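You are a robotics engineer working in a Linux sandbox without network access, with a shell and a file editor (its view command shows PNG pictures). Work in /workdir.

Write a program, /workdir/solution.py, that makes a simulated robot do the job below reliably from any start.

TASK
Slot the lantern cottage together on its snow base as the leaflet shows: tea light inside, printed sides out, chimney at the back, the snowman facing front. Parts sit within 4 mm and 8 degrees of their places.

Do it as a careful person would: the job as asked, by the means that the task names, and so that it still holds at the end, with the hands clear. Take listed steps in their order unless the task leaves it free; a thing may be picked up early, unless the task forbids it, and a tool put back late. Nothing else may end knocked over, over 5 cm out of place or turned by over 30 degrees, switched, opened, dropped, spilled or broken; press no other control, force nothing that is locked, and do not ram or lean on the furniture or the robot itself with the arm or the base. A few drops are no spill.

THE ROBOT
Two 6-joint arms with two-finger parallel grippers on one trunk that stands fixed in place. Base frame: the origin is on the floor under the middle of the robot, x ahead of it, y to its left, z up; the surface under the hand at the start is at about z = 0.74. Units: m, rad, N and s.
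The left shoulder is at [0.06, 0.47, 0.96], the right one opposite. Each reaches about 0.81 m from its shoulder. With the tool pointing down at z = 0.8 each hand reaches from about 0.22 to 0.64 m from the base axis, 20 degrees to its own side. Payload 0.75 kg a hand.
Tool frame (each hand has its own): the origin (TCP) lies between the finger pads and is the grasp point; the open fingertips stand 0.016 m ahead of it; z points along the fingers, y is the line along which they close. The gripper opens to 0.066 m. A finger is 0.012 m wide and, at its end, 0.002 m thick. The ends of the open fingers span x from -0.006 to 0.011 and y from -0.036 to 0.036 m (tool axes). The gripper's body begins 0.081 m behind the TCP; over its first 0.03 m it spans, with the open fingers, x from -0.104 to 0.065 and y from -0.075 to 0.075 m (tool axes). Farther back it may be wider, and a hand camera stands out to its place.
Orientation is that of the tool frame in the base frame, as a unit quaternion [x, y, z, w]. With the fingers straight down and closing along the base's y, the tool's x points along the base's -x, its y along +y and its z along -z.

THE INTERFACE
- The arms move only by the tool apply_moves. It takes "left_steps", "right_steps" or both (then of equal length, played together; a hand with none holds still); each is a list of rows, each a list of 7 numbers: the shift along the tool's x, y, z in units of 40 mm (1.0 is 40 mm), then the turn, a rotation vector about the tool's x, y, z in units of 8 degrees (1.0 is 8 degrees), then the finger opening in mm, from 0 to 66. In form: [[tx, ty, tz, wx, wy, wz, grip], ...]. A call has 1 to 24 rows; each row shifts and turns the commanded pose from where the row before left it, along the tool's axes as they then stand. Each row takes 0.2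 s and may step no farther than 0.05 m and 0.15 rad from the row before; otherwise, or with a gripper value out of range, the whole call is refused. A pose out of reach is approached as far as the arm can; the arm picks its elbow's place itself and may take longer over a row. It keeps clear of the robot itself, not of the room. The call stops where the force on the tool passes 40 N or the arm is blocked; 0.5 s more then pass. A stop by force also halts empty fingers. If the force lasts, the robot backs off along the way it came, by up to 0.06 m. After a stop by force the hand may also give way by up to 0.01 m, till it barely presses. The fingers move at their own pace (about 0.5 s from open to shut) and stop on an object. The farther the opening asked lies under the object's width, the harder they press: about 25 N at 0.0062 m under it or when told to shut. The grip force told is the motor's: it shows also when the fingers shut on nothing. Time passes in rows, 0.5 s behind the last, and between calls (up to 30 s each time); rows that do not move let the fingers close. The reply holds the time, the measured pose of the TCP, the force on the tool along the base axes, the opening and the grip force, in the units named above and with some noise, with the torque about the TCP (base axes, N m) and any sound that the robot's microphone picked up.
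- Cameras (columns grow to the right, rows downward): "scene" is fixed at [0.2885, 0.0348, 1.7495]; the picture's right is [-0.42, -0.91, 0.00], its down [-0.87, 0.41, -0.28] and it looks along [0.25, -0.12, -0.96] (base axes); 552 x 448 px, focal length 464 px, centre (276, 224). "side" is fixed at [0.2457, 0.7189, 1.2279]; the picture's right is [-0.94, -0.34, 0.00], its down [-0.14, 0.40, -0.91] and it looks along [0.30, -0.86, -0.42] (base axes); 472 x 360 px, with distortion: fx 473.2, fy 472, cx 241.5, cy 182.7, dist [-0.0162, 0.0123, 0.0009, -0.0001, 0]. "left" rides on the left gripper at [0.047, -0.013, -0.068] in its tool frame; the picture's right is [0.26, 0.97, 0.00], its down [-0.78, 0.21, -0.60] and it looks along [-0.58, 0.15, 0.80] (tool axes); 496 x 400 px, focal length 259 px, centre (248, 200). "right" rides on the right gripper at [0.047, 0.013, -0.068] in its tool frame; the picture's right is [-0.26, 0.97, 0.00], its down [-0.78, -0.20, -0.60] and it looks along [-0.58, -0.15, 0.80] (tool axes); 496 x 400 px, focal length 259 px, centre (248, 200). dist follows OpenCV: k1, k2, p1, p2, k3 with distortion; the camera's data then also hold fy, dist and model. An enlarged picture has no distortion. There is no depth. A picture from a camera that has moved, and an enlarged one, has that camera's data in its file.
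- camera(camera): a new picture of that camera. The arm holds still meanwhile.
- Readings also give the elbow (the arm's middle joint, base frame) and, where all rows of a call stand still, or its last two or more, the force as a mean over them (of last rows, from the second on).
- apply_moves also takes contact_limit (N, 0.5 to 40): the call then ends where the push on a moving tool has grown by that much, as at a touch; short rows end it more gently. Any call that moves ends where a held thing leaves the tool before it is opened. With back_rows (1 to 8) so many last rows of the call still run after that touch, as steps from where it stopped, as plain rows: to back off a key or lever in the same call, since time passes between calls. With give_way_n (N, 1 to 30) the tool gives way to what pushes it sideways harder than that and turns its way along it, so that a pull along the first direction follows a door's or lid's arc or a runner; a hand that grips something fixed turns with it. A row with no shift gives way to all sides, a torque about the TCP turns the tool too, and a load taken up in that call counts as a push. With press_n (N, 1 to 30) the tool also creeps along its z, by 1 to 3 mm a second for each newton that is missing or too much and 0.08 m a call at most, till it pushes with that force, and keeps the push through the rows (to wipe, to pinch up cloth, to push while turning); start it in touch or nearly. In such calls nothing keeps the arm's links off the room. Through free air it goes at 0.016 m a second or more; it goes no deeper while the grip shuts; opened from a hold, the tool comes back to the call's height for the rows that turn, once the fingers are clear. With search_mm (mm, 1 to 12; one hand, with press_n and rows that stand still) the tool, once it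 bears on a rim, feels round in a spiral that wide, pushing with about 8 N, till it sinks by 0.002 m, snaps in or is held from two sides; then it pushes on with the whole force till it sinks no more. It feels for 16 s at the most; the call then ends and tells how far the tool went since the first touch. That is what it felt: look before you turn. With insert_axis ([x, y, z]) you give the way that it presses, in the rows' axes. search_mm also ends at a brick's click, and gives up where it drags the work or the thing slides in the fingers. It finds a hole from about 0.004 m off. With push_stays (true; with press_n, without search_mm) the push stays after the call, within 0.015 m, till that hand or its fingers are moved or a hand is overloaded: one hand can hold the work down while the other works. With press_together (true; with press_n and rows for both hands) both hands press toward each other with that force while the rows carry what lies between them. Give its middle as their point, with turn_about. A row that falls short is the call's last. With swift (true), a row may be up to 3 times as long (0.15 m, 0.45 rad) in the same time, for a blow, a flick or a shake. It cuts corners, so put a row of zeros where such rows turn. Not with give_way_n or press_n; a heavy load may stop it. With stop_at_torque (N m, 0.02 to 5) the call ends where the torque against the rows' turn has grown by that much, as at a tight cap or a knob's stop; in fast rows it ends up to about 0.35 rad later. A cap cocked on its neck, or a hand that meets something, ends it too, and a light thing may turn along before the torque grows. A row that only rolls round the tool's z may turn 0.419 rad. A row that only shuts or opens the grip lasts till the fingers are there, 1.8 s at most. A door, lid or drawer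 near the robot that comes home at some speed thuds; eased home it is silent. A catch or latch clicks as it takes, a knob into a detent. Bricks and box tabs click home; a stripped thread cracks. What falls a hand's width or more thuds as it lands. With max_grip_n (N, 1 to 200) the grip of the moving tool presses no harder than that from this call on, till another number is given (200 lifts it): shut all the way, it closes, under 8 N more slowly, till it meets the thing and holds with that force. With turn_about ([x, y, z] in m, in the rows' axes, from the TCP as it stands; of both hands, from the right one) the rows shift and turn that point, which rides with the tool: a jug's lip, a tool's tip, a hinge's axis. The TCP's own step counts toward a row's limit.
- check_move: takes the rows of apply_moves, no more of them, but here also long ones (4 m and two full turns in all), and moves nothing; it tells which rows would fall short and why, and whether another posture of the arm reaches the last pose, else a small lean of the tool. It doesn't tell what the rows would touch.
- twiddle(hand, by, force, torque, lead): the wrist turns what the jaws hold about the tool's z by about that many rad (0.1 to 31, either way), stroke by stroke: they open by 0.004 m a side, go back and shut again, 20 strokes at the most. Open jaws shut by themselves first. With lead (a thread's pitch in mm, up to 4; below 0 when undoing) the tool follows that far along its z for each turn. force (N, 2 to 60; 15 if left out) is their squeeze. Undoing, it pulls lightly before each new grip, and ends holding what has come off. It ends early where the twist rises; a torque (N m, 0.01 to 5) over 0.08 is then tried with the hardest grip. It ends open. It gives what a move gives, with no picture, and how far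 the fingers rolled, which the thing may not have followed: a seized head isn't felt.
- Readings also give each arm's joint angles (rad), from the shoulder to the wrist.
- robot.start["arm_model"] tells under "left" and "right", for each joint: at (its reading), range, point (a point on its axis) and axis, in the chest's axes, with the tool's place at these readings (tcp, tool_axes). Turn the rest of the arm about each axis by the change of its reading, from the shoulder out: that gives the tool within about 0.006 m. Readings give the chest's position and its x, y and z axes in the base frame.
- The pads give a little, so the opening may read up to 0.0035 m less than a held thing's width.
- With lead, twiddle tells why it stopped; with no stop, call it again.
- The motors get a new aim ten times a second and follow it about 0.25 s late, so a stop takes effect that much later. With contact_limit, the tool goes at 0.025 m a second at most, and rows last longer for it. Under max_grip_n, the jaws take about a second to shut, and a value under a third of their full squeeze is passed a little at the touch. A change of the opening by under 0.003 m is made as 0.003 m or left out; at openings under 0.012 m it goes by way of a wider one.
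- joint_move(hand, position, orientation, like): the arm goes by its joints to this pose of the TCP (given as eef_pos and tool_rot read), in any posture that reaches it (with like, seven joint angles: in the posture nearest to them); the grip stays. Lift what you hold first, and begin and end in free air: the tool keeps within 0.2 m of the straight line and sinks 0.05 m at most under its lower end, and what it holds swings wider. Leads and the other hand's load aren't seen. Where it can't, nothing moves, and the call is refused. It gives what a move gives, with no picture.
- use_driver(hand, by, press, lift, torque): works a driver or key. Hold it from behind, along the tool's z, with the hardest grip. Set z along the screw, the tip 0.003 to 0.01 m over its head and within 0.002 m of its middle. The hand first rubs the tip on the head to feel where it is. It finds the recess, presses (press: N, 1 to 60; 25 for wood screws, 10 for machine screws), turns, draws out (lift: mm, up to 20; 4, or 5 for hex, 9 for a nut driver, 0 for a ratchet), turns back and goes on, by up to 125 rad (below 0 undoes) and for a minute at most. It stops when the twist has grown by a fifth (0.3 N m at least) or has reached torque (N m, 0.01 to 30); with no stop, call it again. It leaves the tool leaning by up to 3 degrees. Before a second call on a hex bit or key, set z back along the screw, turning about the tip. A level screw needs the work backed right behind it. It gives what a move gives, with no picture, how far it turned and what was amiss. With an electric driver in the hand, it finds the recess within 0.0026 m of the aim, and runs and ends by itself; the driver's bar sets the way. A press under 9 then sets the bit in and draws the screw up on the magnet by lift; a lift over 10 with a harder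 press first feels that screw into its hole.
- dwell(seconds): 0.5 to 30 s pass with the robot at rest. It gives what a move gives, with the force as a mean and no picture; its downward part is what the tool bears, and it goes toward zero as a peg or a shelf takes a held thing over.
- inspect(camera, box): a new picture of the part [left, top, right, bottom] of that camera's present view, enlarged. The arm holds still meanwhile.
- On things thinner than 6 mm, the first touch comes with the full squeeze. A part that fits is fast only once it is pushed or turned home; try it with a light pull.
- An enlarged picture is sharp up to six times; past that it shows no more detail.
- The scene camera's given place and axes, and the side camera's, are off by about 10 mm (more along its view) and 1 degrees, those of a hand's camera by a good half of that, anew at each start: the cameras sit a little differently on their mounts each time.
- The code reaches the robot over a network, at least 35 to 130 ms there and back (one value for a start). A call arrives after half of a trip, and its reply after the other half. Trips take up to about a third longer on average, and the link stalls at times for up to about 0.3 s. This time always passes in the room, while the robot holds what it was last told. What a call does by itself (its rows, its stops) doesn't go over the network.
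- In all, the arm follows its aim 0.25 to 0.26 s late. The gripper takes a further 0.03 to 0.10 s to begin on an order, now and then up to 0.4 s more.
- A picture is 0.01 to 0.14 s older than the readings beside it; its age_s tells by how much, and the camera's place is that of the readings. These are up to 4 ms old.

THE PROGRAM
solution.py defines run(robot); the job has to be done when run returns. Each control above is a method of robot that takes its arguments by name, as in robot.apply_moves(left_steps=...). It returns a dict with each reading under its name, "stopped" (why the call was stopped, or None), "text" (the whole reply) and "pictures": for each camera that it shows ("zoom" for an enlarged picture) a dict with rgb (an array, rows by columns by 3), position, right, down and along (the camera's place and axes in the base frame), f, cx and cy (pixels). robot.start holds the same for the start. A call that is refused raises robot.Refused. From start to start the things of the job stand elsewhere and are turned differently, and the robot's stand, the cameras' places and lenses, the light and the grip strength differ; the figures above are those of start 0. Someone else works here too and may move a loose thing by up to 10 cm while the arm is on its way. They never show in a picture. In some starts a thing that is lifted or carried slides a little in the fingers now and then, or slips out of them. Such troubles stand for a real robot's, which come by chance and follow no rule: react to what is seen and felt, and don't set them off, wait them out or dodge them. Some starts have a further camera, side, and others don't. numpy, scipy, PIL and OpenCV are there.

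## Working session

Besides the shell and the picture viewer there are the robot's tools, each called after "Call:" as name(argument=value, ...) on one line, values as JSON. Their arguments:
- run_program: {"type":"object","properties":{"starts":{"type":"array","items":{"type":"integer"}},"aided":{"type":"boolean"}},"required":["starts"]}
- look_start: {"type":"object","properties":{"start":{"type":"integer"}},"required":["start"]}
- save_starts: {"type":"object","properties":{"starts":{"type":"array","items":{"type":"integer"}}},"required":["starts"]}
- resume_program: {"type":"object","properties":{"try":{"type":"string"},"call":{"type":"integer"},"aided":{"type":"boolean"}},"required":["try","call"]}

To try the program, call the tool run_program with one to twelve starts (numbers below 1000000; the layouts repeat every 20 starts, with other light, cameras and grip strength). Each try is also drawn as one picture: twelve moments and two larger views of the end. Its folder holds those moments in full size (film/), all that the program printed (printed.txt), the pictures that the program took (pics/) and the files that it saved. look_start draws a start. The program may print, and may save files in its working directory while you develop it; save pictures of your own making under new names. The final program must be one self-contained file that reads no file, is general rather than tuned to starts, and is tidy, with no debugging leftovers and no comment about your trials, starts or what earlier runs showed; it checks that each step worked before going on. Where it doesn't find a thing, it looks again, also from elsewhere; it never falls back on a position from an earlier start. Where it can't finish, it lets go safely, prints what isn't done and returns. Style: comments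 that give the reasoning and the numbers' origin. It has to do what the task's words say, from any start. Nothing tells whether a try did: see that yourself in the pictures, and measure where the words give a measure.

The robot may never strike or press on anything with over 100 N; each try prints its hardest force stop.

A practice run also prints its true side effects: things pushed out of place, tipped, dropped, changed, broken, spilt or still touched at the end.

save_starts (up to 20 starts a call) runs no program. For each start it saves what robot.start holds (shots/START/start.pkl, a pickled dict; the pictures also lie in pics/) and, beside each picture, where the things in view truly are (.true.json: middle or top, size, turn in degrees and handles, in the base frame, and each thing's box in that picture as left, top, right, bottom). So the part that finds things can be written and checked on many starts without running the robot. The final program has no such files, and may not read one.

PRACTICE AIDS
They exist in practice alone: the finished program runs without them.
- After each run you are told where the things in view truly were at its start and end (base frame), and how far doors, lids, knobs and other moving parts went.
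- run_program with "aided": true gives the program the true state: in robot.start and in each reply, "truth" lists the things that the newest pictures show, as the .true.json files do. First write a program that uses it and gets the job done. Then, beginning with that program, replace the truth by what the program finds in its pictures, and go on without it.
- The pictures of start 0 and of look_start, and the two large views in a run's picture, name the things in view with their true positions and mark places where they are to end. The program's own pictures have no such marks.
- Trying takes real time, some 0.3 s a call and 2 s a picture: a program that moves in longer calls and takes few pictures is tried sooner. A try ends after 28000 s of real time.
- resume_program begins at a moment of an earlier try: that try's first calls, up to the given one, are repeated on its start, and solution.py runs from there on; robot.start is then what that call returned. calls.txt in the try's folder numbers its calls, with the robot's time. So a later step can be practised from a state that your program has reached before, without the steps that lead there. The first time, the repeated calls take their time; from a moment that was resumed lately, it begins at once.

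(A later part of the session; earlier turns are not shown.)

```bash
cd /workdir; cat dev/p4_*.py dev/p5_*.py
```

```text
# ---------------------------------------------------------------------------------------------
# Seeing: the models are drawn into a picture's view, their edges are sought along their normals,
# and the poses of cameras and parts are fitted to what is found.
# ---------------------------------------------------------------------------------------------

class Node:
    """A pose relative to a parent (None: the board), and perhaps a shape that rides with it."""

    def __init__(self, pose=np.eye(4), parent=None, shape=None, name="", sharp=True):
        self.pose, self.parent, self.shape, self.name = pose.copy(), parent, shape, name
        self.sharp = sharp  # False: it hides what lies behind it, but its edges aren't used

    def world(self):
        return self.pose if self.parent is None else self.parent.world() @ self.pose

    def attach(self, parent):
        self.pose = self.world() if parent is None else inverse(parent.world()) @ self.world()
        self.parent = parent

    def rides_on(self, node):
        return self is node or (self.parent is not None and self.parent.rides_on(node))


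def features(rgb):
    """Brightness and two colour axes from the logs of the channels. Differences of these don't
    depend on exposure or colour cast. Brightness counts less, as shadows change it most."""
    r, g, b = np.moveaxis(np.log(np.asarray(rgb, np.float32) + 14), -1, 0)
    return np.stack([(r + g + b) * 0.25, (r - b) * 0.7, (r + b - 2 * g) * 0.5], -1).astype(np.float32)


def sample(image, uv):
    uv = np.asarray(uv, np.float32)
    flat = uv.reshape(-1, 2)
    count = len(flat)
    flat = np.pad(flat, ((0, -count % 1000), (0, 0))).reshape(-1, 1000, 2)  # remap limits each side
    got = cv2.remap(image, flat, None, cv2.INTER_LINEAR, borderMode=cv2.BORDER_REPLICATE)
    return got.reshape(-1, 3)[:count].reshape(*uv.shape[:-1], 3)


def edge_score(step, expected):
    """From 0 to 1: how well a measured step of the features agrees with the expected one."""
    size = np.linalg.norm(expected, axis=-1)
    along = (step * expected).sum(-1) / size
    across = np.sqrt(np.maximum((step * step).sum(-1) - along * along, 0))
    return np.clip((along - 0.7 * across) / (0.55 * size), 0, 1)


class Picture:
    NEAR = 8.0

    def __init__(self, data, camera):
        self.rgb, self.camera = np.asarray(data["rgb"])[..., :3], camera
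        self.f = float(data["f"])
        self.centre = np.array([data["cx"], data["cy"]]) - 0.5  # to the index of the pixel's middle
        self.size = np.array(self.rgb.shape[1::-1])
        self.backdrop = WOOD  # what shows where no model does
        self._smoothed = {}

    def without_colours(self):
        """Each pixel's strongest channel: black things then stand out alike from all others."""
        self.rgb, self.backdrop = np.repeat(self.rgb.max(-1, keepdims=True), 3, -1), (130, 130, 130)
        return self

    def around(self, point, half):
        """The part of the picture within so many pixels of where it shows a point."""
        low = np.clip(self.project(point) - half, 0, self.size - 20).astype(int)
        cx, cy = self.centre + 0.5 - low
        rgb = self.rgb[low[1]:low[1] + int(2 * half), low[0]:low[0] + int(2 * half)]
        return Picture({"rgb": rgb, "f": self.f, "cx": cx, "cy": cy}, self.camera)

    def smoothed(self, sigma):
        if sigma not in self._smoothed:
            self._smoothed[sigma] = cv2.GaussianBlur(self.rgb.astype(np.float32), (0, 0), sigma)
        return self._smoothed[sigma]

    def pixel(self, points):
        """Pixels of points that are given in the camera's frame."""
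        return points[..., :2] / points[..., 2:] * self.f + self.centre

    def project(self, points):
        return self.pixel(apply(inverse(self.camera.world()), points))

    def at_height(self, uv, z):
        """The points of the plane at this height that the pixels show."""
        camera = self.camera.world()
        rays = np.concatenate([(uv - self.centre) / self.f, np.ones_like(uv[..., :1])], -1) @ camera[:3, :3].T
        return camera[:3, 3] + rays * (z - camera[2, 3]) / np.minimum(rays[..., 2:], -1e-3)

    def inside(self, uv, margin=0):
        return ((uv >= margin) & (uv <= self.size - 1 - margin)).all(-1)

    def clipped(self, loop):
        """The part of a loop that lies in front of the camera."""
        if loop[:, 2].min() >= self.NEAR:
            return loop
        out = []
        for a, b in zip(np.roll(loop, 1, 0), loop):
            if (a[2] < self.NEAR) != (b[2] < self.NEAR):
                out.append(a + (b - a) * (self.NEAR - a[2]) / (b[2] - a[2]))
            if b[2] >= self.NEAR:
                out.append(b)
        return np.array(out).reshape(-1, 3)

    def sees(self, points):
        """False if these camera-frame points all lie beyond one border of the view."""
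        low, high = -self.centre / self.f, (self.size - self.centre) / self.f
        xy, z = points[:, :2], points[:, 2:]
        return not ((xy < low * z).all(0).any() or (xy > high * z).all(0).any())

    def draw(self, bodies):
        """Which face each pixel shows, and for each face its body, plane and features."""
        width, height = self.size
        ids, nearness = np.zeros((height, width), np.int32), np.zeros((height, width), np.float32)
        rays_u = ((np.arange(width) - self.centre[0]) / self.f).astype(np.float32)
        rays_v = ((np.arange(height) - self.centre[1]) / self.f).astype(np.float32)
        owners, planes, colours = [-1], [[0, 0, 0, -1e9]], [self.backdrop]
        to_camera = inverse(self.camera.world())
        for index, body in enumerate(bodies):
            world = body.world()
            pose, shape = to_camera @ world, body.shape
            if not self.sees(apply(pose, shape.edges().reshape(-1, 3))):
                continue
            normals = np.array(shape.normals) @ pose[:3, :3].T
            offsets = np.array(shape.offsets) + normals @ pose[:3, 3]
            light = 0.52 + 0.48 * np.maximum(np.array(shape.normals) @ world[2, :3], 0)  # from above
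            for k in np.flatnonzero(offsets < -0.01):
                loops = [self.clipped(apply(pose, loop)) for loop in shape.loops[k]]
                if len(loops[0]) < 3:
                    continue
                loops = [self.pixel(loop) for loop in loops if len(loop) > 2]
                u0, v0 = np.maximum(np.floor(loops[0].min(0)), 0).astype(int)
                u1, v1 = np.minimum(np.ceil(loops[0].max(0)) + 1, self.size).astype(int)
                if u0 >= u1 or v0 >= v1:
                    continue
                mask = np.zeros((v1 - v0, u1 - u0), np.uint8)
                cv2.fillPoly(mask, [np.rint((loop - (u0, v0)) * 8).astype(np.int32) for loop in loops], 1, shift=3)
                a, b, c = (normals[k] / offsets[k]).astype(np.float32)
                near = a * rays_u[u0:u1] + b * rays_v[v0:v1, None] + c
                shown = (mask > 0) & (near > nearness[v0:v1, u0:u1])
                nearness[v0:v1, u0:u1][shown] = near[shown]
                ids[v0:v1, u0:u1][shown] = len(owners)
                owners.append(index)
                planes.append([*normals[k], offsets[k]])
                colours.append(np.array(shape.colours[k]) * light[k])
        return ids, np.array(owners), np.array(planes, float), np.array(colours, float)

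    def misfit(self, bodies, cast=0):
        """How each pixel differs from the drawn models, and the index of the body that it shows."""
        ids, owners, _, colours = self.draw(bodies)
        return features(self.smoothed(0.8)) - features(colours)[ids] - cast, owners[ids]

    def spread_over(self, ends, pose, spacing):
        """Places on the edges, evenly spaced in the picture and clear of its border, and their ways."""
        seen = apply(pose, ends)
        low, high = (4 - self.centre) / self.f, (self.size - 5 - self.centre) / self.f
        room = np.concatenate([seen[..., :2] - low * seen[..., 2:], high * seen[..., 2:] - seen[..., :2],
                               seen[..., 2:] - 2 * self.NEAR], -1)
        a, b = room[:, 0], room[:, 1]
        cut = a / np.where(a == b, 1e-9, a - b)
        first, last = np.where(a < 0, cut, 0).max(1), np.where(b < 0, cut, 1).min(1)
        keep = (first < last) & ~((a < 0) & (b < 0)).any(1)
        way = (ends[:, 1] - ends[:, 0])[keep]
        ends = ends[keep, :1] + way[:, None] * np.c_[first, last][keep, :, None]
        seen = apply(pose, ends)
        span = np.linalg.norm(np.diff(self.pixel(seen), axis=1)[:, 0], axis=1)
        counts = np.rint(span / spacing + 0.2).astype(int)
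        which = np.repeat(np.arange(len(ends)), counts)
        part = (np.arange(len(which)) - np.repeat(np.cumsum(counts) - counts, counts) + 0.5) / counts[which]
        near, far = seen[which, 0, 2], seen[which, 1, 2]
        part = (part * near / (part * near + (1 - part) * far))[:, None]
        way = way / np.linalg.norm(way, axis=1)[:, None]
        return ends[which, 0] * (1 - part) + ends[which, 1] * part, way[which]

    def marks(self, bodies, spacing=7):
        """Points on the visible edges: their body, their place and way on it, the expected step."""
        ids, owners, planes, colours = self.draw(bodies)
        looks = features(colours)
        to_camera = inverse(self.camera.world())
        out = []
        for index, body in enumerate(bodies):
            if not body.sharp or index not in owners:
                continue
            pose = to_camera @ body.world()
            place, way = self.spread_over(body.shape.edges(), pose, spacing)
            points, uv, normal = self.trace(pose, place, way)
            sides = [ids[tuple(np.rint(uv + s * normal).astype(int).T[::-1])] for s in (-1.8, 1.8)]
            gaps = [(planes[s, :3] * points).sum(1) - planes[s, 3] for s in sides]
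            # Visible: in front of what is drawn on both sides, and on a face of its own on one.
            keep = (gaps[0] > -0.05) & (gaps[1] > -0.05)
            keep &= np.any([(owners[s] == index) & (g < 0.05) for s, g in zip(sides, gaps)], 0)
            step = looks[sides[1]] - looks[sides[0]]
            keep &= np.linalg.norm(step, axis=1) > 0.33  # weaker steps are lost in the shading
            out.append((body, place[keep], way[keep], step[keep]))
        return [mark for mark in out if len(mark[1])]

    def trace(self, pose, place, way):
        points = apply(pose, place)
        uv = self.pixel(points)
        along = self.pixel(points + 0.01 * way @ pose[:3, :3].T) - uv
        along /= np.linalg.norm(along, axis=1)[:, None] + 1e-12
        return points, uv, along[:, ::-1] * (-1, 1)

    def traced(self, body, place, way):
        return self.trace(inverse(self.camera.world()) @ body.world(), place, way)

    def seek(self, uv, normal, step, reach):
        """The offset along each normal to the best fitting edge within reach, and its score."""
        line = np.arange(-reach - 3, reach + 4)
        colours = sample(self.smoothed(0.8), uv[:, None] + line[:, None] * normal[:, None])
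        profile = features(colours)
        score = edge_score(profile[:, 4:] - profile[:, :-4], step[:, None])
        slope = np.linalg.norm(colours[:, 3:-1] - colours[:, 1:-3], axis=-1)  # logs would shift its peak
        before, here, after = slope[:, :-2], slope[:, 1:-1], slope[:, 2:]
        offsets = line[3:-3]
        score = score[:, 1:-1] * ((here >= before) & (here > after))
        score *= self.inside(uv[:, None] + offsets[:, None] * normal[:, None], 2)
        best = np.argmax(score * np.exp(-0.7 * (offsets / reach) ** 2), axis=1)
        rows = np.arange(len(uv))
        before, here, after = before[rows, best], here[rows, best], after[rows, best]
        fine = 0.5 * (after - before) / np.maximum(2 * here - before - after, 1e-6)
        return offsets[best] + np.clip(fine, -0.5, 0.5), score[rows, best]

    def agreement(self, uv, normal, step, offsets, sigma):
        """The mean edge score of the marks when they are moved by each of the offsets."""
        image, at = features(self.smoothed(sigma)), uv + offsets[:, None]
        gap = (1.3 * sigma + 0.7) * normal
        score = edge_score(sample(image, at + gap) - sample(image, at - gap), step)
        return (score * self.inside(at, 2)).mean(1)

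    def best_shift(self, marks, reach, rolls=(0,)):
        """The shift (px) and the turn about the picture's centre that suit the marks best."""
        traced = [self.traced(*mark[:3]) for mark in marks]
        uv, normal = (np.concatenate([t[i] for t in traced]) for i in (1, 2))
        step = np.concatenate([mark[3] for mark in marks])
        uv, normal, step = (a[::len(a) // 260 + 1] for a in (uv, normal, step))
        pitch = max(2, int(round(reach / 16)))
        line = np.arange(-(reach // pitch), reach // pitch + 1) * pitch
        offsets = np.stack(np.meshgrid(line, line), -1).reshape(-1, 2)
        liking = 1 - 0.1 * (np.linalg.norm(offsets, axis=1) / reach) ** 2
        results = []
        for roll in rolls:
            rot = turn(Z_AXIS, roll)[:2, :2]
            scores = liking * self.agreement((uv - self.centre) @ rot.T + self.centre, normal @ rot.T,
                                             step, offsets, 0.7 * pitch)
            results.append((scores.max(), roll, *offsets[scores.argmax()]))
        _, roll, du, dv = max(results)
        return np.array([du, dv]), roll, uv.mean(0)

    def aim_camera(self, bodies, reach, rolls=(0,)):
        """A coarse search: turns the camera so that the fixed edges fall on those in the picture."""
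        marks = [m for m in self.marks(bodies) if not m[0].rides_on(self.camera)]
        if marks:
            move, roll, middle = self.best_shift(marks, reach, rolls)
            rolled = turn(Z_AXIS, roll)
            old = unit(apply(rolled, [*(middle - self.centre), self.f]))
            new = unit([*(old[:2] / old[2] * self.f + move), self.f])
            swing = frame(Rotation.from_rotvec(np.cross(old, new)).as_matrix())
            self.camera.pose = self.camera.pose @ inverse(swing @ rolled)


class Fit:
    """Fits the poses of some nodes to the edges in some pictures.

    free maps each node to its uncertainty before the fit: six sigmas (mm, degrees) along and about
    its own axes, or a covariance. reaches are the distances (px) over which edges are sought, one
    for each round. prior gives the expected poses where they differ from the starting ones.
    """

    def __init__(self, pictures, bodies, free, reaches=(10, 5, 3), prior=None):
        self.picture, self.free = pictures[0], list(free)
        expected = [(prior or {}).get(node, node.pose).copy() for node in self.free]
        spreads = [np.asarray(s, float) for s in free.values()]
        stiffness = [np.linalg.inv(s if s.ndim == 2 else np.diag(s ** 2)) for s in spreads]
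        for reach in reaches:
            self.matches = []
            for picture in pictures:
                for body, place, way, step in picture.marks(bodies):
                    _, uv, normal = picture.traced(body, place, way)
                    offset, score = picture.seek(uv, normal, step, reach)
                    self.matches.append((picture, body, place, way, uv + offset[:, None] * normal, score))
            for width in np.geomspace(1.5 * reach, max(0.5 * reach, 1.6), 5):
                self.improve(expected, stiffness, width)

    def misses(self, picture, body, place, way, found):
        points, uv, normal = picture.traced(body, place, way)
        return points, normal, ((found - uv) * normal).sum(1)

    def improve(self, expected, stiffness, width):
        """One Gauss-Newton step with Tukey's weights, which drop misses beyond width (px)."""
        size = 6 * len(self.free)
        matrix, pull = np.zeros((size, size)), np.zeros(size)
        for k, node in enumerate(self.free):
            own = slice(6 * k, 6 * k + 6)
            matrix[own, own] += stiffness[k]
            pull[own] += stiffness[k] @ to_six(inverse(node.pose) @ expected[k])
        for picture, body, place, way, found, score in self.matches:
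            points, normal, miss = self.misses(picture, body, place, way, found)
            depth = points[:, 2:]
            slope = picture.f / depth * np.c_[normal, -(normal * points[:, :2] / depth).sum(1)]
            rows = np.zeros((len(miss), size))
            for k, node in enumerate(self.free):
                sign = int(body.rides_on(node)) - int(picture.camera.rides_on(node))
                if sign:
                    to_node = inverse(node.world()) @ picture.camera.world()
                    push = slope @ to_node[:3, :3].T
                    rows[:, 6 * k:6 * k + 6] = sign * np.c_[push, np.cross(apply(to_node, points), push) * DEG]
            # Neighbouring marks err alike, so each counts as good to 1.5 px only.
            weight = score * np.maximum(1 - (miss / width) ** 2, 0) ** 2 / 1.5 ** 2
            matrix += rows.T @ (rows * weight[:, None])
            pull += rows.T @ (weight * miss)
        self.covariance = np.linalg.inv(matrix)
        for node, change in zip(self.free, (self.covariance @ pull).reshape(-1, 6)):
            node.pose = node.pose @ to_pose(change)

    def spread(self, node):
        k = 6 * self.free.index(node)
        return self.covariance[k:k + 6, k:k + 6]

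    def support(self, bodies=None, picture=None):
        """The share of the expected edge marks that were found in place, and their number."""
        hits = total = 0
        for match in self.matches:
            if (bodies is None or match[1] in bodies) and picture in (None, match[0]):
                hits += int(((np.abs(self.misses(*match[:5])[2]) < 1.5) & (match[5] > 0.25)).sum())
                total += len(match[5])
        return hits / max(total, 1), hits


# ---------------------------------------------------------------------------------------------
# An arm's kinematics, from the robot's own model. Joint angles are in degrees.
# ---------------------------------------------------------------------------------------------

def gap_between(start, end):
    """The shift and the turn from one pose to another, in the axes that both are given in."""
    return np.r_[end[:3, 3] - start[:3, 3], to_six(end @ inverse(start))[3:]]


def moved_by(pose, gap):
    return frame(to_pose(gap)[:3, :3] @ pose[:3, :3], pose[:3, 3] + gap[:3])


class Linkage:
    def __init__(self, model, chest):
        self.used = [i for i, axis in enumerate(model["axis"]) if any(axis)]
        self.zero = np.array(model["at"])[self.used] / DEG
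        self.limits = np.array(model["range"])[self.used] / DEG
        self.points = apply(chest, 1000 * np.array(model["point"])[self.used])
        self.axes = np.array([unit(model["axis"][i]) for i in self.used]) @ chest[:3, :3].T
        self.tool = squared_up(chest @ frame(np.array(model["tool_axes"]).T, 1000 * np.array(model["tcp"])))
        self.shoulder = self.points[1]

    def forward(self, joints):
        """The tool's pose, and how it shifts and turns for a degree of each joint."""
        turns = Rotation.from_rotvec(self.axes * (joints - self.zero)[:, None] * DEG).as_matrix()
        chain, axes, points = np.eye(4), [], []
        for axis, point, rot in zip(self.axes, self.points, turns):
            axes.append(chain[:3, :3] @ axis)
            points.append(apply(chain, point))
            chain = chain @ frame(rot, point - rot @ point)
        tool = chain @ self.tool
        return tool, np.c_[np.cross(axes, tool[:3, 3] - np.array(points)) * DEG, axes].T

    def solve(self, pose, joints):
        """The joint angles near the given ones that reach the pose, or None."""
        for _ in range(40):
            tool, slopes = self.forward(joints)
            gap = gap_between(tool, pose)
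            if np.abs(gap).max() < 0.005:
                return joints
            step = np.linalg.solve(slopes.T @ slopes + 1e-3 * np.eye(6), slopes.T @ gap)
            joints = joints + step * min(1, 20 / np.abs(step).max())
        return None
```

```bash
cd /workdir; cat dev/p6_*.py
```

```text
# ---------------------------------------------------------------------------------------------
# Where the hands truly are. The readings are off by some millimetres and degrees, smoothly with
# the posture, so a Kalman filter learns an error for each joint along with the board's pose.
# ---------------------------------------------------------------------------------------------

def adjoint(pose):
    """Carries a small shift and turn from a pose's own axes into those it is given in."""
    rot, out = pose[:3, :3], np.zeros((6, 6))
    out[:3, :3] = out[3:, 3:] = rot
    out[:3, 3:] = np.cross(pose[:3, 3], rot.T).T * DEG
    return out


class Reckoner:
    """The state: the board's pose, then for each arm six joint errors and the tool's offset."""

    def __init__(self, board):
        self.board = board
        self.errors, self.offsets = [np.zeros(6), np.zeros(6)], [np.eye(4), np.eye(4)]
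        self.seen_at = [None, None]
        self.cov = np.diag(np.square([15, 15, 8, 0.4, 0.4, 2] + [1, 1, 1.5, 2, 2, 2, 2, 2, 2, 1, 1, 1] * 2))

    def hand_at(self, arm, joints):
        """The hand's pose on the board when the joints read so."""
        return inverse(self.board) @ arm.link.forward(joints + self.errors[arm.index])[0] @ self.offsets[arm.index]

    def joints_for(self, arm, pose, near):
        """What the joints must read for the hand to have this pose on the board, or None."""
        errors = self.errors[arm.index]
        joints = arm.link.solve(self.board @ pose @ inverse(self.offsets[arm.index]), near + errors)
        return None if joints is None else joints - errors

    def expect(self, arm):
        """How the hand's pose depends on the state, the state's spread here, and the pose's spread."""
        first, last = 6 + 12 * arm.index, self.seen_at[arm.index]
        cov = self.cov.copy()
        if last is not None:  # the errors change by about a hundredth of the joints' travel
            drift = min(0.008 * np.linalg.norm(arm.joints - last), 0.5) * np.array([0.3, 0.5, 0.7, 1, 1, 1])
            cov[first:first + 6, first:first + 6] += np.diag(drift ** 2)
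        tool, slopes = arm.link.forward(arm.joints)
        rows = np.zeros((6, len(cov)))
        rows[:, :6] = -adjoint(inverse(arm.hand.pose))
        rows[:, first:first + 6] = np.kron(np.eye(2), tool[:3, :3].T) @ slopes
        rows[:, first + 6:first + 12] = np.eye(6)
        return rows, cov, rows @ cov @ rows.T + np.diag(np.square([0.4, 0.4, 0.4, 0.1, 0.1, 0.1]))

    def learn(self, arm, expectation, change, spread):
        """Takes over what a fit found: a change of the hand's pose, and the spread that is left."""
        rows, cov, before = expectation
        gain = cov @ rows.T @ np.linalg.inv(before)
        step = (gain @ change).reshape(-1, 6)
        self.cov = cov - gain @ (before - spread) @ gain.T
        self.board = self.board @ to_pose(step[0])
        for k in (0, 1):
            self.errors[k] = self.errors[k] + step[1 + 2 * k]
            self.offsets[k] = self.offsets[k] @ to_pose(step[2 + 2 * k])
        self.seen_at[arm.index] = arm.joints.copy()

    def doubt_board(self, mm, degrees):
        self.cov[:6, :6] += np.diag(np.square([mm, mm, 0, 0, 0, degrees]))


# ---------------------------------------------------------------------------------------------
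# Moving. Friction lets each joint rest anywhere in a band around its aim, so the aim is set
# ahead by half that band in the direction in which the joint is to go.
# ---------------------------------------------------------------------------------------------

FRICTION = np.array([0.16, 0.75, 0.25, 0.12, 0.15, 0.2])  # half the band, degrees, from the readings
STRETCH = 592.0  # shoulder to wrist: 606 mm with a straight elbow, less a margin for the errors
WRIST = (0.0, 0.0, -200.0)  # where the last three axes meet, in the tool's frame
TRUNK_FRONT, TRUNK_TOP = 175.0, 990.0  # base frame: what check_move allows, and 15 mm more


class Trouble(Exception):
    """Something didn't work; the step may be tried afresh."""


class Lost(Trouble):
    """A part isn't where it was believed to be."""


def read_pose(readings, side):
    rot = Rotation.from_quat(readings[side + "_tool_rot"]).as_matrix()
    return frame(rot, 1000 * np.array(readings[side + "_eef_pos"]))


def camera_pose(data):
    return squared_up(frame(np.c_[data["right"], data["down"], data["along"]], 1000 * np.array(data["position"])))


def eased(gap, pace):
    """Shares of a way, one for each row of at most pace (mm) and 7.8 degrees.

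    They start and end slowly, so that the joints don't overshoot.
    """
    least = max(np.linalg.norm(gap[:3]) / pace, np.linalg.norm(gap[3:]) / 7.8)
    middles = np.arange(max(2, np.ceil(min(1.6 * least, least + 3)))) + 0.5
    speeds = np.minimum(np.minimum(middles, middles[::-1]), 3)
    return np.r_[0, np.cumsum(speeds)] / speeds.sum()


class Arm:
    def __init__(self, rig, side):
        start = rig.robot.start
        self.rig, self.side, self.index = rig, side, ("left", "right").index(side)
        chest = squared_up(frame(np.array(start["chest axes"]).T, 1000 * np.array(start["chest position"])))
        self.link = Linkage(start["arm_model"][side], chest)
        self.aim = read_pose(start, side)  # the commanded pose, from which the next row starts
        self.sag = np.array([0, -0.5, 0, 0, 0, 0])  # the middle of the friction band; it is learnt
        self.grip = 66.0
        self.hand = Node(name=side + " hand")
        self.camera = Node(inverse(self.aim) @ camera_pose(start["pictures"][side]), self.hand)
        self.tips = [Node(parent=self.hand, shape=finger_shape(s, FINGER[:2]), sharp=False) for s in (1, -1)]
        self.roots = [Node(parent=tip, shape=finger_shape(s, FINGER[1:]), sharp=False)
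                      for s, tip in zip((1, -1), self.tips)]
        self.wrist = Node(parent=self.hand, shape=wrist_shape(), sharp=False)
        self.update(start)

    def update(self, readings):
        self.reading = read_pose(readings, self.side)
        # The joints are told to 0.1 degrees; the tool's pose, told to 0.1 mm, refines them.
        coarse = np.array(readings[self.side + "_joint angles"])[self.link.used] / DEG
        tool, slopes = self.link.forward(coarse)
        weights = np.array([0.4, 0.4, 0.4, 0.5, 0.5, 0.5])
        self.joints = coarse + np.linalg.lstsq(np.r_[slopes * weights[:, None], np.eye(6)], np.r_[
            gap_between(tool, self.reading) * weights, np.zeros(6)], rcond=None)[0]
        self.opening = 1000 * readings[self.side + "_opening"]
        self.force = np.array(readings[self.side + "_contact_force"])
        for sign, tip in zip((1, -1), self.tips):
            tip.pose = shift(y=sign * self.opening / 2)
        self.hand.pose = self.rig.reckoner.hand_at(self, self.joints)

    def meets_trunk(self, pose):
        """The robot holds its wrists off its own body, and then stops short without a word."""
        points = apply(self.rig.reckoner.board @ pose, np.r_[self.wrist.shape.points(), [WRIST]])
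        return ((points[:, 0] < TRUNK_FRONT) & (points[:, 2] < TRUNK_TOP)).any()

    def posture(self, pose):
        """The joints for a pose on the board with the elbow up and the wrist unflipped, or None."""
        world = self.rig.reckoner.board @ pose
        reach = apply(world, WRIST) - self.link.shoulder
        if not 200 < np.linalg.norm(reach) < STRETCH or self.meets_trunk(pose):
            return None
        guess = np.array([heading(reach) * self.link.axes[0, 2], 25, 75, 0, 80, 0])
        guess[5] = min(range(-150, 151, 60), key=lambda roll: np.linalg.norm(
            gap_between(self.link.forward(np.r_[guess[:5], roll])[0], world)[3:]))
        joints = self.rig.reckoner.joints_for(self, pose, guess)
        if joints is None:
            return None
        joints[5] = wrap(joints[5])
        low, high = self.link.limits.T
        return joints if joints[4] > 20 and (joints > low + 5).all() and (joints < high - 5).all() else None

    def line(self, goal, pace=20, start=None):
        """The joints along a straight way to a pose on the board."""
        path = [self.joints if start is None else start]
        begin = self.rig.reckoner.hand_at(self, path[0])
        gap = gap_between(begin, goal)
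        for share in eased(gap, pace)[1:]:
            path.append(self.rig.reckoner.joints_for(self, moved_by(begin, gap * share), path[-1]))
            if path[-1] is None:
                raise Trouble(f"the {self.side} arm can't reach")
        return path

    def swing(self, start, end, pace=38):
        """The joints along an even way between two postures."""
        poses = [self.link.forward(start + (end - start) * s)[0] for s in np.linspace(0, 1, 9)]
        longest = np.max([np.abs(gap_between(a, b)) for a, b in zip(poses, poses[1:])], 0)
        return [start + (end - start) * s for s in eased(8 * longest, pace)]

    def aims_along(self, path):
        """The poses to command for a path. The first only takes up the friction."""
        ways = np.diff(path, axis=0)
        self.ways = np.sign(ways) * (np.abs(ways).sum(0) > 0.03)
        leads = self.sag + FRICTION * np.r_[self.ways[:1], self.ways]
        return [self.link.forward(joints + lead)[0] for joints, lead in zip(path, leads)]

    def rows_to(self, aims):
        """The rows that lead the commanded pose through the aims."""
        rows = []
        for aim in aims:
            gap = gap_between(self.aim, aim)
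            parts = int(max(np.linalg.norm(gap[:3]) / 48, np.linalg.norm(gap[3:]) / 8.3)) + 1
            for _ in range(parts):
                after = moved_by(self.aim, gap / parts)
                rows.append([*(to_six(inverse(self.aim) @ after) / [40, 40, 40, 8, 8, 8]).tolist(), self.grip])
                self.aim = after
        return rows

    def lag(self):
        aimed = self.link.solve(self.aim, self.joints)
        return self.sag if aimed is None else aimed - self.joints

    def learn_sag(self, path):
        """After a path through free air, the joints' lag tells where their friction bands lie."""
        lag, ways = self.lag(), self.ways[-1]
        moved = (self.joints - path[max(len(path) - 6, 0)]) * ways > 0.15
        self.sag = np.where(moved, 0.4 * self.sag + 0.6 * (lag - FRICTION * ways), self.sag)
        self.sag = np.clip(self.sag, lag - FRICTION, lag + FRICTION)

    def follow(self, path, learn=True):
        self.rig.together({self: path}, learn)

    def aim_at(self, postures):
        """Commands these joint angles as they are, a row for each."""
        self.rig.play({self: self.rows_to([self.link.forward(joints)[0] for joints in postures])})

        self.grip = float(opening)
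        self.rig.play({self: self.rows_to([self.aim] * 2)})

    def nudged(self, joints, point, place):
        """The joints that bring a point of the hand to a place nearby, with three joints alone.

        Joints that stay put add no friction errors. Shoulder, elbow and forearm follow small
        steps best; where the forearm has too short a lever, the arm's first joint stands in.
        """
        joints = joints.copy()
        for _ in range(2):
            spots = [apply(self.rig.reckoner.hand_at(self, joints + step), point)
                     for step in np.r_[np.zeros((1, 6)), 0.1 * np.eye(6)]]
            slopes = (np.array(spots[1:]) - spots[0]).T / 0.1
            used = [1, 2, 3] if np.linalg.svd(slopes[:, 1:4])[1][-1] > 1.8 else [0, 1, 2]  # mm a degree
            joints[used] += np.linalg.solve(slopes[:, used], place - spots[0])
        return joints

    def settle(self, point, place, slack, tries=6):
        """Brings a point of the hand down to a place, within about slack sideways.

        A stroke lands within about 0.7 mm of the last like it, so it is repeated and trimmed by the
        mean miss. The joints take a run-up each time, or a small trim would be lost in their friction.
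        """
        rest, target = self.nudged(self.joints, point, place), np.array(place, float)
        run_up = self.nudged(rest, point, target + 7 * Z_AXIS) - rest
        run_up = np.copysign(np.maximum(np.abs(run_up), [0, 0, 0.3, 0.7, 0, 0]), run_up)
        lead = FRICTION * np.sign(run_up) * (np.abs(run_up) > 0.01)
        target[2] += 1.5  # it tends to land low, and mustn't touch yet
        for stroke in range(tries):
            end = self.nudged(rest, point, target) + self.sag
            self.aim_at([end + offset for offset in (run_up + lead, run_up + lead, 0.4 * run_up - lead, -lead)])
            miss = place - apply(self.hand.pose, point)
            if np.abs(miss[:2]).max() < slack + 0.1 * stroke and abs(miss[2]) < 1.8:
                return True
            target += np.clip(miss, -3.5, 3.5) * max(1 / (stroke + 1), 0.45)
        return False

    def sink(self, point, depth):
        """Carries on downward from the commanded pose, so that the joints keep their lag."""
        spot, lag = apply(self.hand.pose, point), self.lag()
        self.aim_at([self.nudged(self.joints, point, spot - share * depth * Z_AXIS) + lag
                     for share in np.linspace(0, 1, int(depth / 3.1) + 2)[1:]])

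    def relax(self):
        """Takes the push off whatever the hand holds or touches."""
        self.aim_at([self.joints + self.sag] * 2)


class Rig:
    """The robot's calls, with the arms' state kept up to date."""

    def __init__(self, robot, board):
        self.robot, self.reckoner = robot, Reckoner(board)
        self.arms = self.left, self.right = Arm(self, "left"), Arm(self, "right")

    def note(self, reply):
        for arm in self.arms:
            arm.update(reply)
        return reply

    def together(self, paths, learn=True):
        self.play({arm: arm.rows_to(arm.aims_along(path)) for arm, path in paths.items()})
        for arm, path in paths.items():
            if np.linalg.norm((arm.link.forward(path[-1])[0] - arm.reading)[:3, 3]) > 16:  # 7 mm is usual
                raise Trouble(f"the {arm.side} hand didn't get there")
            if learn:
                arm.learn_sag(path)

    def set_grips(self, opening):
        for arm in self.arms:
            arm.grip = float(opening)
        self.play({arm: arm.rows_to([arm.aim] * 3) for arm in self.arms})

    def play(self, rows):
        longest = max(len(own) for own in rows.values())
        steps = {arm.side + "_steps": own + [[0.0] * 6 + [arm.grip]] * (longest - len(own)) for arm, own in rows.items()}
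        calls = -(-longest // 24)
        for chunk in np.array_split(np.arange(longest), calls):
            try:
                stopped = self.note(self.robot.apply_moves(**{key: own[chunk[0]:chunk[-1] + 1]
                                                              for key, own in steps.items()}))["stopped"]
            except self.robot.Refused as refusal:
                stopped = f"refused: {refusal}"
            if stopped:
                for arm in rows:
                    arm.aim = arm.reading
                raise Trouble(f"the move was stopped: {stopped}")
```

```bash
cd /workdir; cat dev/p7_*.py
```

```text
# ---------------------------------------------------------------------------------------------
# What is known of the scene, and how pictures keep it up to date.
# ---------------------------------------------------------------------------------------------

BOARD_Z = 750.0  # the table at 740 mm and the board's 10 mm; the fits refine it
FLAT = [1, 1, 0.05, 0.05, 0.05, 1]  # the freedom of a thing that lies on a level surface
SLOTTED = [0.5, 0.5, 0.3, 0.3, 1.5, 0.5]  # and the play of a plate in a slot: mm and degrees
LOOSE_FIT = [1, 1, 1, 1.5, 1.5, 1.5]  # what a part that was let go may have moved by
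SLANT = 4.4  # a 3 mm plate in its 3.6 mm slot stands upright, or has tipped this far to either side


def pointing_down(x, y, z, yaw):
    return shift(x, y, z) @ turn(Z_AXIS, yaw) @ turn(Y_AXIS, 180)


def find_board(shots):
    """The board's rough pose in the base frame: the blue field with the white base in it."""
    pitch, corner = 5, np.array([-100.0, -900.0])
    grid = np.stack(np.meshgrid(np.arange(240), np.arange(360), indexing="ij"), -1) * pitch + corner
    ground = np.concatenate([grid, np.full((*grid.shape[:2], 1), BOARD_Z)], -1)
    votes = np.zeros(grid.shape[:2], np.float32)
    for data in shots:
        picture = Picture(data, Node(camera_pose(data)))
        points = apply(inverse(picture.camera.pose), ground)
        uv = picture.pixel(np.where(points[..., 2:] > 1, points, [1e3, 1e3, 1]))
        colours = sample(picture.smoothed(1.0), uv)
        told = picture.inside(uv) & (colours.max(-1) > 60)  # the black robot tells nothing
        wood = np.percentile(features(picture.smoothed(1.0))[..., 1], 90)  # the blue lies 0.65 under it
        votes += np.where(features(colours)[..., 1] < wood - 0.5, 1, -1) * told
    span = np.stack(np.meshgrid(*[np.arange(-90, 91) * pitch] * 2, indexing="ij"), -1)
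    best = []
    for yaw in range(-30, 31, 3):
        own = span @ turn(Z_AXIS, yaw)[:2, :2]
        beyond = np.maximum(BOARD_LOW - own, own - BOARD_HIGH).max(-1)
        blue = (beyond < 0) & (np.abs(own) > (75, 122)).any(-1)
        scores = cv2.filter2D(votes, -1, np.where(blue, 1, -0.6 * (beyond < 30)).astype(np.float32),
                              borderType=cv2.BORDER_CONSTANT)
        best.append((scores.max(), yaw, *grid.reshape(-1, 2)[scores.argmax()]))
    score, yaw, x, y = max(best)
    return shift(x, y, BOARD_Z) @ turn(Z_AXIS, yaw) if score > 1500 else None  # 6000 cells are blue


def unlikeness(error):
    """The size of a difference of features, capped; being darker counts little, as shadows do that."""
    weighted = error * np.where(error[..., :1] < 0, [0.35, 1, 1], [0.7, 1, 1])
    return np.minimum(np.linalg.norm(weighted, axis=-1), 0.5)


def on_board(points, margin=0):
    return ((points[..., :2] > BOARD_LOW - margin) & (points[..., :2] < BOARD_HIGH + margin)).all(-1)


class Part(Node):
    """A part of the kit.

    goals: its poses on its support, any of which will do. gates: the heights over the goal at
    which it meets a slot or a rim on the way down. grips: the hand's poses in its own frame.
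    width: its size between the fingers.
    """

    def __init__(self, name, shape, support, goals, gates, grips, width):
        super().__init__(shape=shape, name=name)
        self.support, self.goals, self.gates, self.grips = support, goals, gates, grips
        self.width = width
        self.opening, self.release = width + 22, width + 12  # to come at it, and to leave it in a tight place
        self.corners = shape.edges().reshape(-1, 3)
        self.middle = (self.corners.min(0) + self.corners.max(0)) / 2
        self.radius = np.ptp(self.corners, axis=0).mean() / 2
        self.rack = None  # its pose in its rack, if it has one
        self.rests = []  # for a loose part, the ways in which it may lie on a level surface
        self.spread = np.diag(np.square(SLOTTED))  # the covariance of its pose as last seen
        self.drop = 0.0  # how far above its place it is let go
        self.slant = 0.0  # how far it is to lean toward its printed side for the time being
        self.known = self.placed = False

    def grounded(self, pose):
        return shift(z=-apply(pose, self.corners)[:, 2].min()) @ pose

    def may_rest(self, pose, yaws):
        self.rests += [turn(Z_AXIS, yaw) @ self.grounded(pose) for yaw in yaws]

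    def freedom(self, mm, degrees):
        """The covariance of a loose part's pose: it lies level unless it may lean on the board's edge."""
        points = apply(self.pose, self.corners)
        level = on_board(points).all() or not on_board(points, 10).any()
        sigmas = np.multiply(FLAT if level else 1.3, [mm, mm, mm, degrees, degrees, degrees])
        carry = adjoint(frame(self.pose[:3, :3].T, self.middle))
        return carry @ np.diag(sigmas ** 2) @ carry.T

    def stances(self):
        """The poses that it may have taken by now without leaving its place."""
        if self.rests or isinstance(self.support, Part) and self.pose[2, 3] > RACK_TOP:  # a fir's foot holds its top
            return [self.pose]
        upright = self.pose @ turn(Y_AXIS, np.arcsin(self.pose[2, 0]) / DEG)
        return [upright @ turn(Y_AXIS, lean) for lean in (0, SLANT, -SLANT)]

    def footing(self):
        """Where its support belongs, also if that isn't there yet."""
        support = self.support
        return support.footing() @ support.goals[0] if isinstance(support, Part) else support.world()

    def error(self):
        """The shift of its middle and its turn to the nearest of its places in the leaflet."""
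        places = [self.footing() @ goal @ turn(Y_AXIS, -self.slant) for goal in self.goals]
        gaps = [gap_between(self.world() @ shift(*self.middle), place @ shift(*self.middle)) for place in places]
        return min(gaps, key=lambda gap: np.linalg.norm(gap[3:]))

    def sits(self):
        """Whether it is well within the task's 4 mm and 8 degrees of its place.

        Under the roof's weight a gable goes on tipping from about 2 degrees on, and a wall mustn't be in its way.
        """
        error = self.error()
        limit = 2.2 if "gable" in self.name else 3 if "wall" in self.name else 6
        return np.linalg.norm(error[:3]) < 3.3 and np.linalg.norm(error[3:] * [1, 1, self.name != "tea light"]) < limit


def make_parts(base):
    parts = {}

    def add(name, *more):
        parts[name] = Part(name, *more)
        return parts[name]

    def around(pose, step):
        return [pose @ turn(Z_AXIS, yaw) for yaw in range(0, 360, step)]

    def plate(name, support, goals, gates, depth):
        shape = plate_shape(name)
        # The fingertips reach so deep from its top. Leaning a little keeps the hand off the house.
        grips = [shift(z=shape.edges()[..., 2].max() - depth) @ turn(X_AXIS, lean) @ pointing_down(0, 0, FINGERTIP, yaw)
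                 for lean in (0, 15, -15) for yaw in (90, -90)]
        part = add(name, shape, support, goals, gates, grips, 3)
        part.pose = part.rack = shift(*RACKS[name][:2], RACK_TOP if name in SLOTS else 3)
        part.known = True

    def slotted(name, depth):
        x, y, yaw = SLOTS[name]
        plate(name, base, [shift(x, y, BASE_TOP) @ turn(Z_AXIS, yaw)], [TAB], depth)

    # They are listed in the leaflet's order.
    light = add("tea light", tea_light_shape(), base, around(shift(RING_X, 0, BASE_TOP), 15), [4],
                around(pointing_down(0, 0, 7 + FINGERTIP, 0), 30), 36)
    light.may_rest(np.eye(4), [0])
    for name, depth in (("door gable", 30), ("back gable", 30), ("right wall", 22), ("left wall", 22)):
        slotted(name, depth)
    roof = add("roof", roof_shape(), base, [shift(RING_X, 0, BASE_TOP + 54)], [1],
               around(pointing_down(1, 0, 48 + FINGERTIP, 0), 180), 3)
    roof.may_rest(np.eye(4), range(0, 360, 20))
    # The chimney may lie in any way, so the hand may lean from its axis by up to nearly a half turn.
    grips = [side @ shift(z=height) @ turn(Y_AXIS, lean) @ pointing_down(0, 0, FINGERTIP - depth, roll)
             for lean, height, depth in ((0, 10, 6), (55, 12.5, 4.5), (70, 12.5, 5), (90, 12.5, 6), (145, 10, 4.5))
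             for side in around(np.eye(4), 90) for roll in (0, 180)[:1 + (lean > 0)]]
    chimney = add("chimney", chimney_shape(), roof, around(shift(SOCKET_X, 0, SOCKET_TOP), 90), [PEG], grips, 16)
    # The roof lies loose on the gables. Dragged by 2 mm, it tips them over, so nothing is pushed home on it.
    roof.drop, chimney.drop = 3.0, 4.5
    chimney.rack = shift(*CHIMNEY_RACK, RACK_TOP)
    for lean, yaws in ((0, (0, 30, 60)), (180, (0, 30, 60)), (90, range(0, 360, 30))):
        chimney.may_rest(turn(Y_AXIS, lean), yaws)
    slotted("tall fir foot", 20)
    slotted("short fir foot", 17)
    for size in ("tall", "short"):
        outline = OUTLINES[size + " fir foot"]
        plate(size + " fir top", parts[size + " fir foot"], [turn(Z_AXIS, a) for a in (90, -90)],
              [outline[-3][1], outline[-1][1]], 30)
    slotted("snowman", 23)
    slotted("fence", 16)
    return parts


class Scene:
    def __init__(self, rig):
        self.rig, self.robot, self.reckoner = rig, rig.robot, rig.reckoner
        self.board, self.base = Node(shape=board_shape()), Node(shape=base_shape())
        self.parts = make_parts(self.base)

    def things(self):
        return [self.board, self.base] + [part for part in self.parts.values() if part.known]

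    def bodies(self, viewer=None):
        hands = [node for arm in self.rig.arms for node in arm.tips + arm.roots + [arm.wrist] * (arm is not viewer)]
        return self.things() + hands

    def snap(self, arm, point=None, zoom=1):
        """A picture of a hand's camera, enlarged around a point of the board's frame if one is given."""
        if zoom == 1:
            return Picture(self.robot.camera(camera=arm.side)["pictures"][arm.side], arm.camera)
        view = Picture(self.robot.start["pictures"][arm.side], arm.camera)
        half = view.size / (2 * zoom)
        middle = np.clip(view.project(point), half, view.size - half)
        box = [int(round(v)) for v in (*(middle - half), *(middle + half))]
        return Picture(self.robot.inspect(camera=arm.side, box=box)["pictures"]["zoom"], arm.camera)

    def calibrate(self, arm):
        """Finds how the camera sits relative to the fingers, from their edges at three openings."""
        spread, mount = np.diag(np.square([5, 5, 6, 0.7, 0.7, 0.7])), arm.camera.pose
        guesses = sorted(itertools.product((0, -9, 9), repeat=3), key=np.linalg.norm)
        for tip in arm.tips:
            tip.sharp = True
        for opening, zoom, reaches in ((66, 1, (24, 14, 8, 4, 3)), (36, 2.2, (14, 7, 4)), (12, 2.6, (12, 6, 4))):
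            arm.set_grip(opening)
            picture = self.snap(arm, arm.hand.pose[:3, 3], zoom).without_colours()
            results = []
            for guess in guesses:
                arm.camera.pose = mount @ shift(*guess)
                fit = Fit([picture], arm.tips + arm.roots, {arm.camera: spread}, reaches, {arm.camera: mount})
                results.append((fit.support()[0], arm.camera.pose, fit.spread(arm.camera)))
                if results[-1][0] > 0.85:
                    break
            share, mount, spread = max(results, key=lambda result: result[0])
            arm.camera.pose, guesses = mount, guesses[:1]
        for tip in arm.tips:
            tip.sharp = False
        arm.grip = 66
        return share > 0.6

    def register(self, arm, picture):
        """Fits the hand and the base to a picture. False if too few edges are where they should be."""
        expectation = self.reckoner.expect(arm)
        free = {arm.hand: expectation[2], self.base: np.multiply(FLAT, [0.4, 0.4, 1, 1, 1, 0.15])}
        prior, mount = {node: node.pose.copy() for node in free}, arm.camera.pose.copy()
        bodies = self.bodies(arm)
        fixed = [body for body in self.things() if not body.rides_on(arm.hand)]
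        sigmas = np.sqrt(np.diag(expectation[2]))
        doubt = 2.5 * picture.f * (sigmas[:2].max() / arm.camera.world()[2, 3] + sigmas[3:].max() * DEG)  # px
        near = int(6 + picture.f / 130)
        best, poses, least = None, prior, 0.5
        for search in (doubt, 2 * doubt + 2 * near):
            if search > 1.3 * near:
                roll = 2 * sigmas[5] + 1
                picture.aim_camera(bodies, int(min(search, 110)), np.linspace(-roll, roll, 2 * int(roll / 2) + 1)
                                   if roll > 2 else (0,))
                arm.hand.pose, arm.camera.pose = arm.camera.world() @ inverse(mount), mount.copy()
            rounds = (2 * near,) * int(search > 4 * near) + (near, near // 2 + 1, 3)
            fit = Fit([picture], bodies, free, rounds, prior)
            share, hits = fit.support(fixed)
            if share > least and hits > 10:
                best, poses, least = fit, {node: node.pose for node in free}, share + 0.05
            for node in free:
                node.pose = prior[node].copy()
            if least > 0.72:
                break
        for node in free:
            node.pose = poses[node]
        if best:
            change = to_six(inverse(prior[arm.hand]) @ arm.hand.pose)
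            self.reckoner.learn(arm, expectation, change, best.spread(arm.hand))
        return best is not None

    def look(self, arm, point=None, zoom=1):
        """Takes a picture and fits the hand to it; if that fails, the whole view, and then with more doubt."""
        for attempt in range(3):
            picture = self.snap(arm, point, 1 if attempt else zoom)
            if self.register(arm, picture):
                return picture
            if attempt or zoom == 1:
                self.reckoner.doubt_board(6, 1)
        raise Trouble("the board isn't seen where it should be")

    def scenery(self, arm, part):
        """All but this part, as things that only hide it or stand behind it."""
        return [Node(body.world(), None, body.shape, sharp=False) for body in self.bodies(arm) if body is not part]

    def measure(self, picture, arm, part, guesses, spread):
        """Fits a part from each guess of its pose and keeps the best. Returns its support."""
        bodies, near, results = self.scenery(arm, part) + [part], int(6 + picture.f / 130), []
        for guess in guesses:
            part.pose = guess
            share, hits = Fit([picture], bodies, {part: spread}, (near, near // 2 + 1, 3)).support()
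            results.append((share * np.sqrt(hits) * (1 if results else 1.1), share, hits, part.pose))
        _, share, hits, part.pose = max(results, key=lambda result: result[0])
        return share, hits

    def examine(self, arm, part, guesses, spread, point=None, zoom=1):
        """Places the hand by all else in a new picture, and then measures the part in it."""
        part.sharp = False
        try:
            picture = self.look(arm, point, zoom)
        finally:
            part.sharp = True
        return self.measure(picture, arm, part, guesses, spread)

    def strangers(self, picture, arm, radius):
        """Places around the board where the picture shows something that no model explains.

        Returns them, the likeliest first, with the picture's colour cast.
        """
        error, owners = picture.misfit(self.bodies(arm))
        pixels = np.stack(np.meshgrid(*[np.arange(n, dtype=float) for n in picture.size]), -1)
        ground = picture.at_height(pixels, 0.5 * radius)
        near = ((ground[..., :2] > BOARD_LOW - 58) & (ground[..., :2] < BOARD_HIGH + [0, 90])).all(-1)
        near &= cv2.dilate((owners >= len(self.things())).astype(np.uint8), np.ones((25, 25), np.uint8)) == 0
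        odd, cast = np.zeros(near.shape, np.uint8), np.zeros(3)
        for index in (-1, 1, 0):  # the table, the base and the board, each against its own usual look
            own = near & (owners == index)
            if own.sum() > 500:
                cast = np.median(error[own], axis=0)
                odd[own] = unlikeness(error[own] - cast) > 0.22
        size = radius * picture.f / picture.camera.world()[2, 3]
        odd = cv2.morphologyEx(odd, cv2.MORPH_OPEN, np.ones((5, 5), np.uint8))  # thinner streaks are edges
        heat, places = cv2.GaussianBlur(odd.astype(np.float32), (0, 0), 0.6 * size), []
        while heat.max() > 0.22 and len(places) < 4:
            v, u = np.unravel_index(heat.argmax(), heat.shape)
            places.append(ground[v, u])
            cv2.circle(heat, (int(u), int(v)), int(2.5 * size), 0, -1)
        return places, cast

    def identify(self, picture, arm, part, place, cast):
        """Tries each way in which the part may rest near a place. True if the best explains the picture."""
        size = part.radius * picture.f / picture.camera.world()[2, 3]
        picture, others = picture.around(place, 3.5 * size + 10), self.scenery(arm, part)
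        without = unlikeness(picture.misfit(others, cast)[0])
        results = []

        def rate(freedom, favour=1.0):
            fit = Fit([picture], others + [part], {part: freedom}, (int(0.2 * size) + 4, int(0.1 * size) + 3, 4, 3))
            error, owners = picture.misfit(others + [part], cast)
            gain = (without - unlikeness(error))[owners == len(others)].sum() / (np.pi * size ** 2)
            share, hits = fit.support()
            results.append((favour * gain * share * (hits > 12), share, part.pose, fit.spread(part)))

        def lay(rest, point):
            middle = apply(rest, part.middle)
            seen = picture.at_height(picture.project(point), middle[2])
            floor = 0 if on_board(seen) else TABLE_Z
            seen = picture.at_height(picture.project(point), middle[2] + floor)
            part.pose = shift(*(seen - middle)[:2], floor) @ rest
            return seen[2]

        before = part.pose
        if part.rack is not None and np.linalg.norm(place - part.rack[:3, 3]) < 25:
            part.pose = part.rack
            rate(SLOTTED, 1.3)  # it would look much the same standing where the rack is, but can't
        for rest in part.rests:
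            height = lay(rest, place)
            marks = [mark for mark in picture.marks([self.board, part]) if mark[0] is part]
            if marks:
                move, _, centre = picture.best_shift(marks, int(0.8 * size))
                ends = picture.at_height(np.array([centre, centre + move]), height)
                part.pose = shift(*(ends[1] - ends[0])) @ part.pose
                rate(part.freedom(4, 8))
        # Some of its ways look much alike, so all get a try where the edges fitted best.
        _, share, pose, _ = max(results + [(0, 0, None, None)], key=lambda result: result[1])
        if share > 0.55 and len(part.rests) > 1:
            for rest in part.rests:
                lay(rest, apply(pose, part.middle))
                rate(part.freedom(4, 8))
        score, share, pose, spread = max(results + [(0, 0, None, None)], key=lambda result: result[0])
        part.known = score > 0.025 and share > 0.55
        part.pose, part.spread = (pose, spread) if part.known else (before, part.spread)
        return part.known

    def search(self, picture, arm, part):
        places, cast = self.strangers(picture, arm, part.radius)
        return any(self.identify(picture, arm, part, place, cast) for place in places)

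    def obstacles(self, ignore=()):
        """A search tree of the surfaces that stand up from the board."""
        points = np.concatenate([apply(body.world(), body.shape.points()) for body in self.things()
                                 if body not in ignore])
        return cKDTree(points[points[:, 2] > 1])

    def hull(self, arm, opening, held=()):
        """Points on the gripper and on what it holds, in its own frame."""
        points = [arm.wrist.shape.points(10)] + [apply(part.pose, part.shape.points()) for part in held]
        for sign, tip, root in zip((1, -1), arm.tips, arm.roots):
            points += [node.shape.points() + (0, sign * opening / 2, 0) for node in (tip, root)]
        return np.concatenate(points)


def room(tree, pose, points, enough=25):
    """How far the points of a body in this pose keep from the obstacles, up to enough."""
    return min(tree.query(apply(pose, points), distance_upper_bound=enough)[0].min(), enough)


def headroom(pose, points):
    """How far the points of a body in this pose keep above the board and the table."""
    points = apply(pose, points)
    return (points[:, 2] - np.where(on_board(points, 2), 0, TABLE_Z)).min()
```

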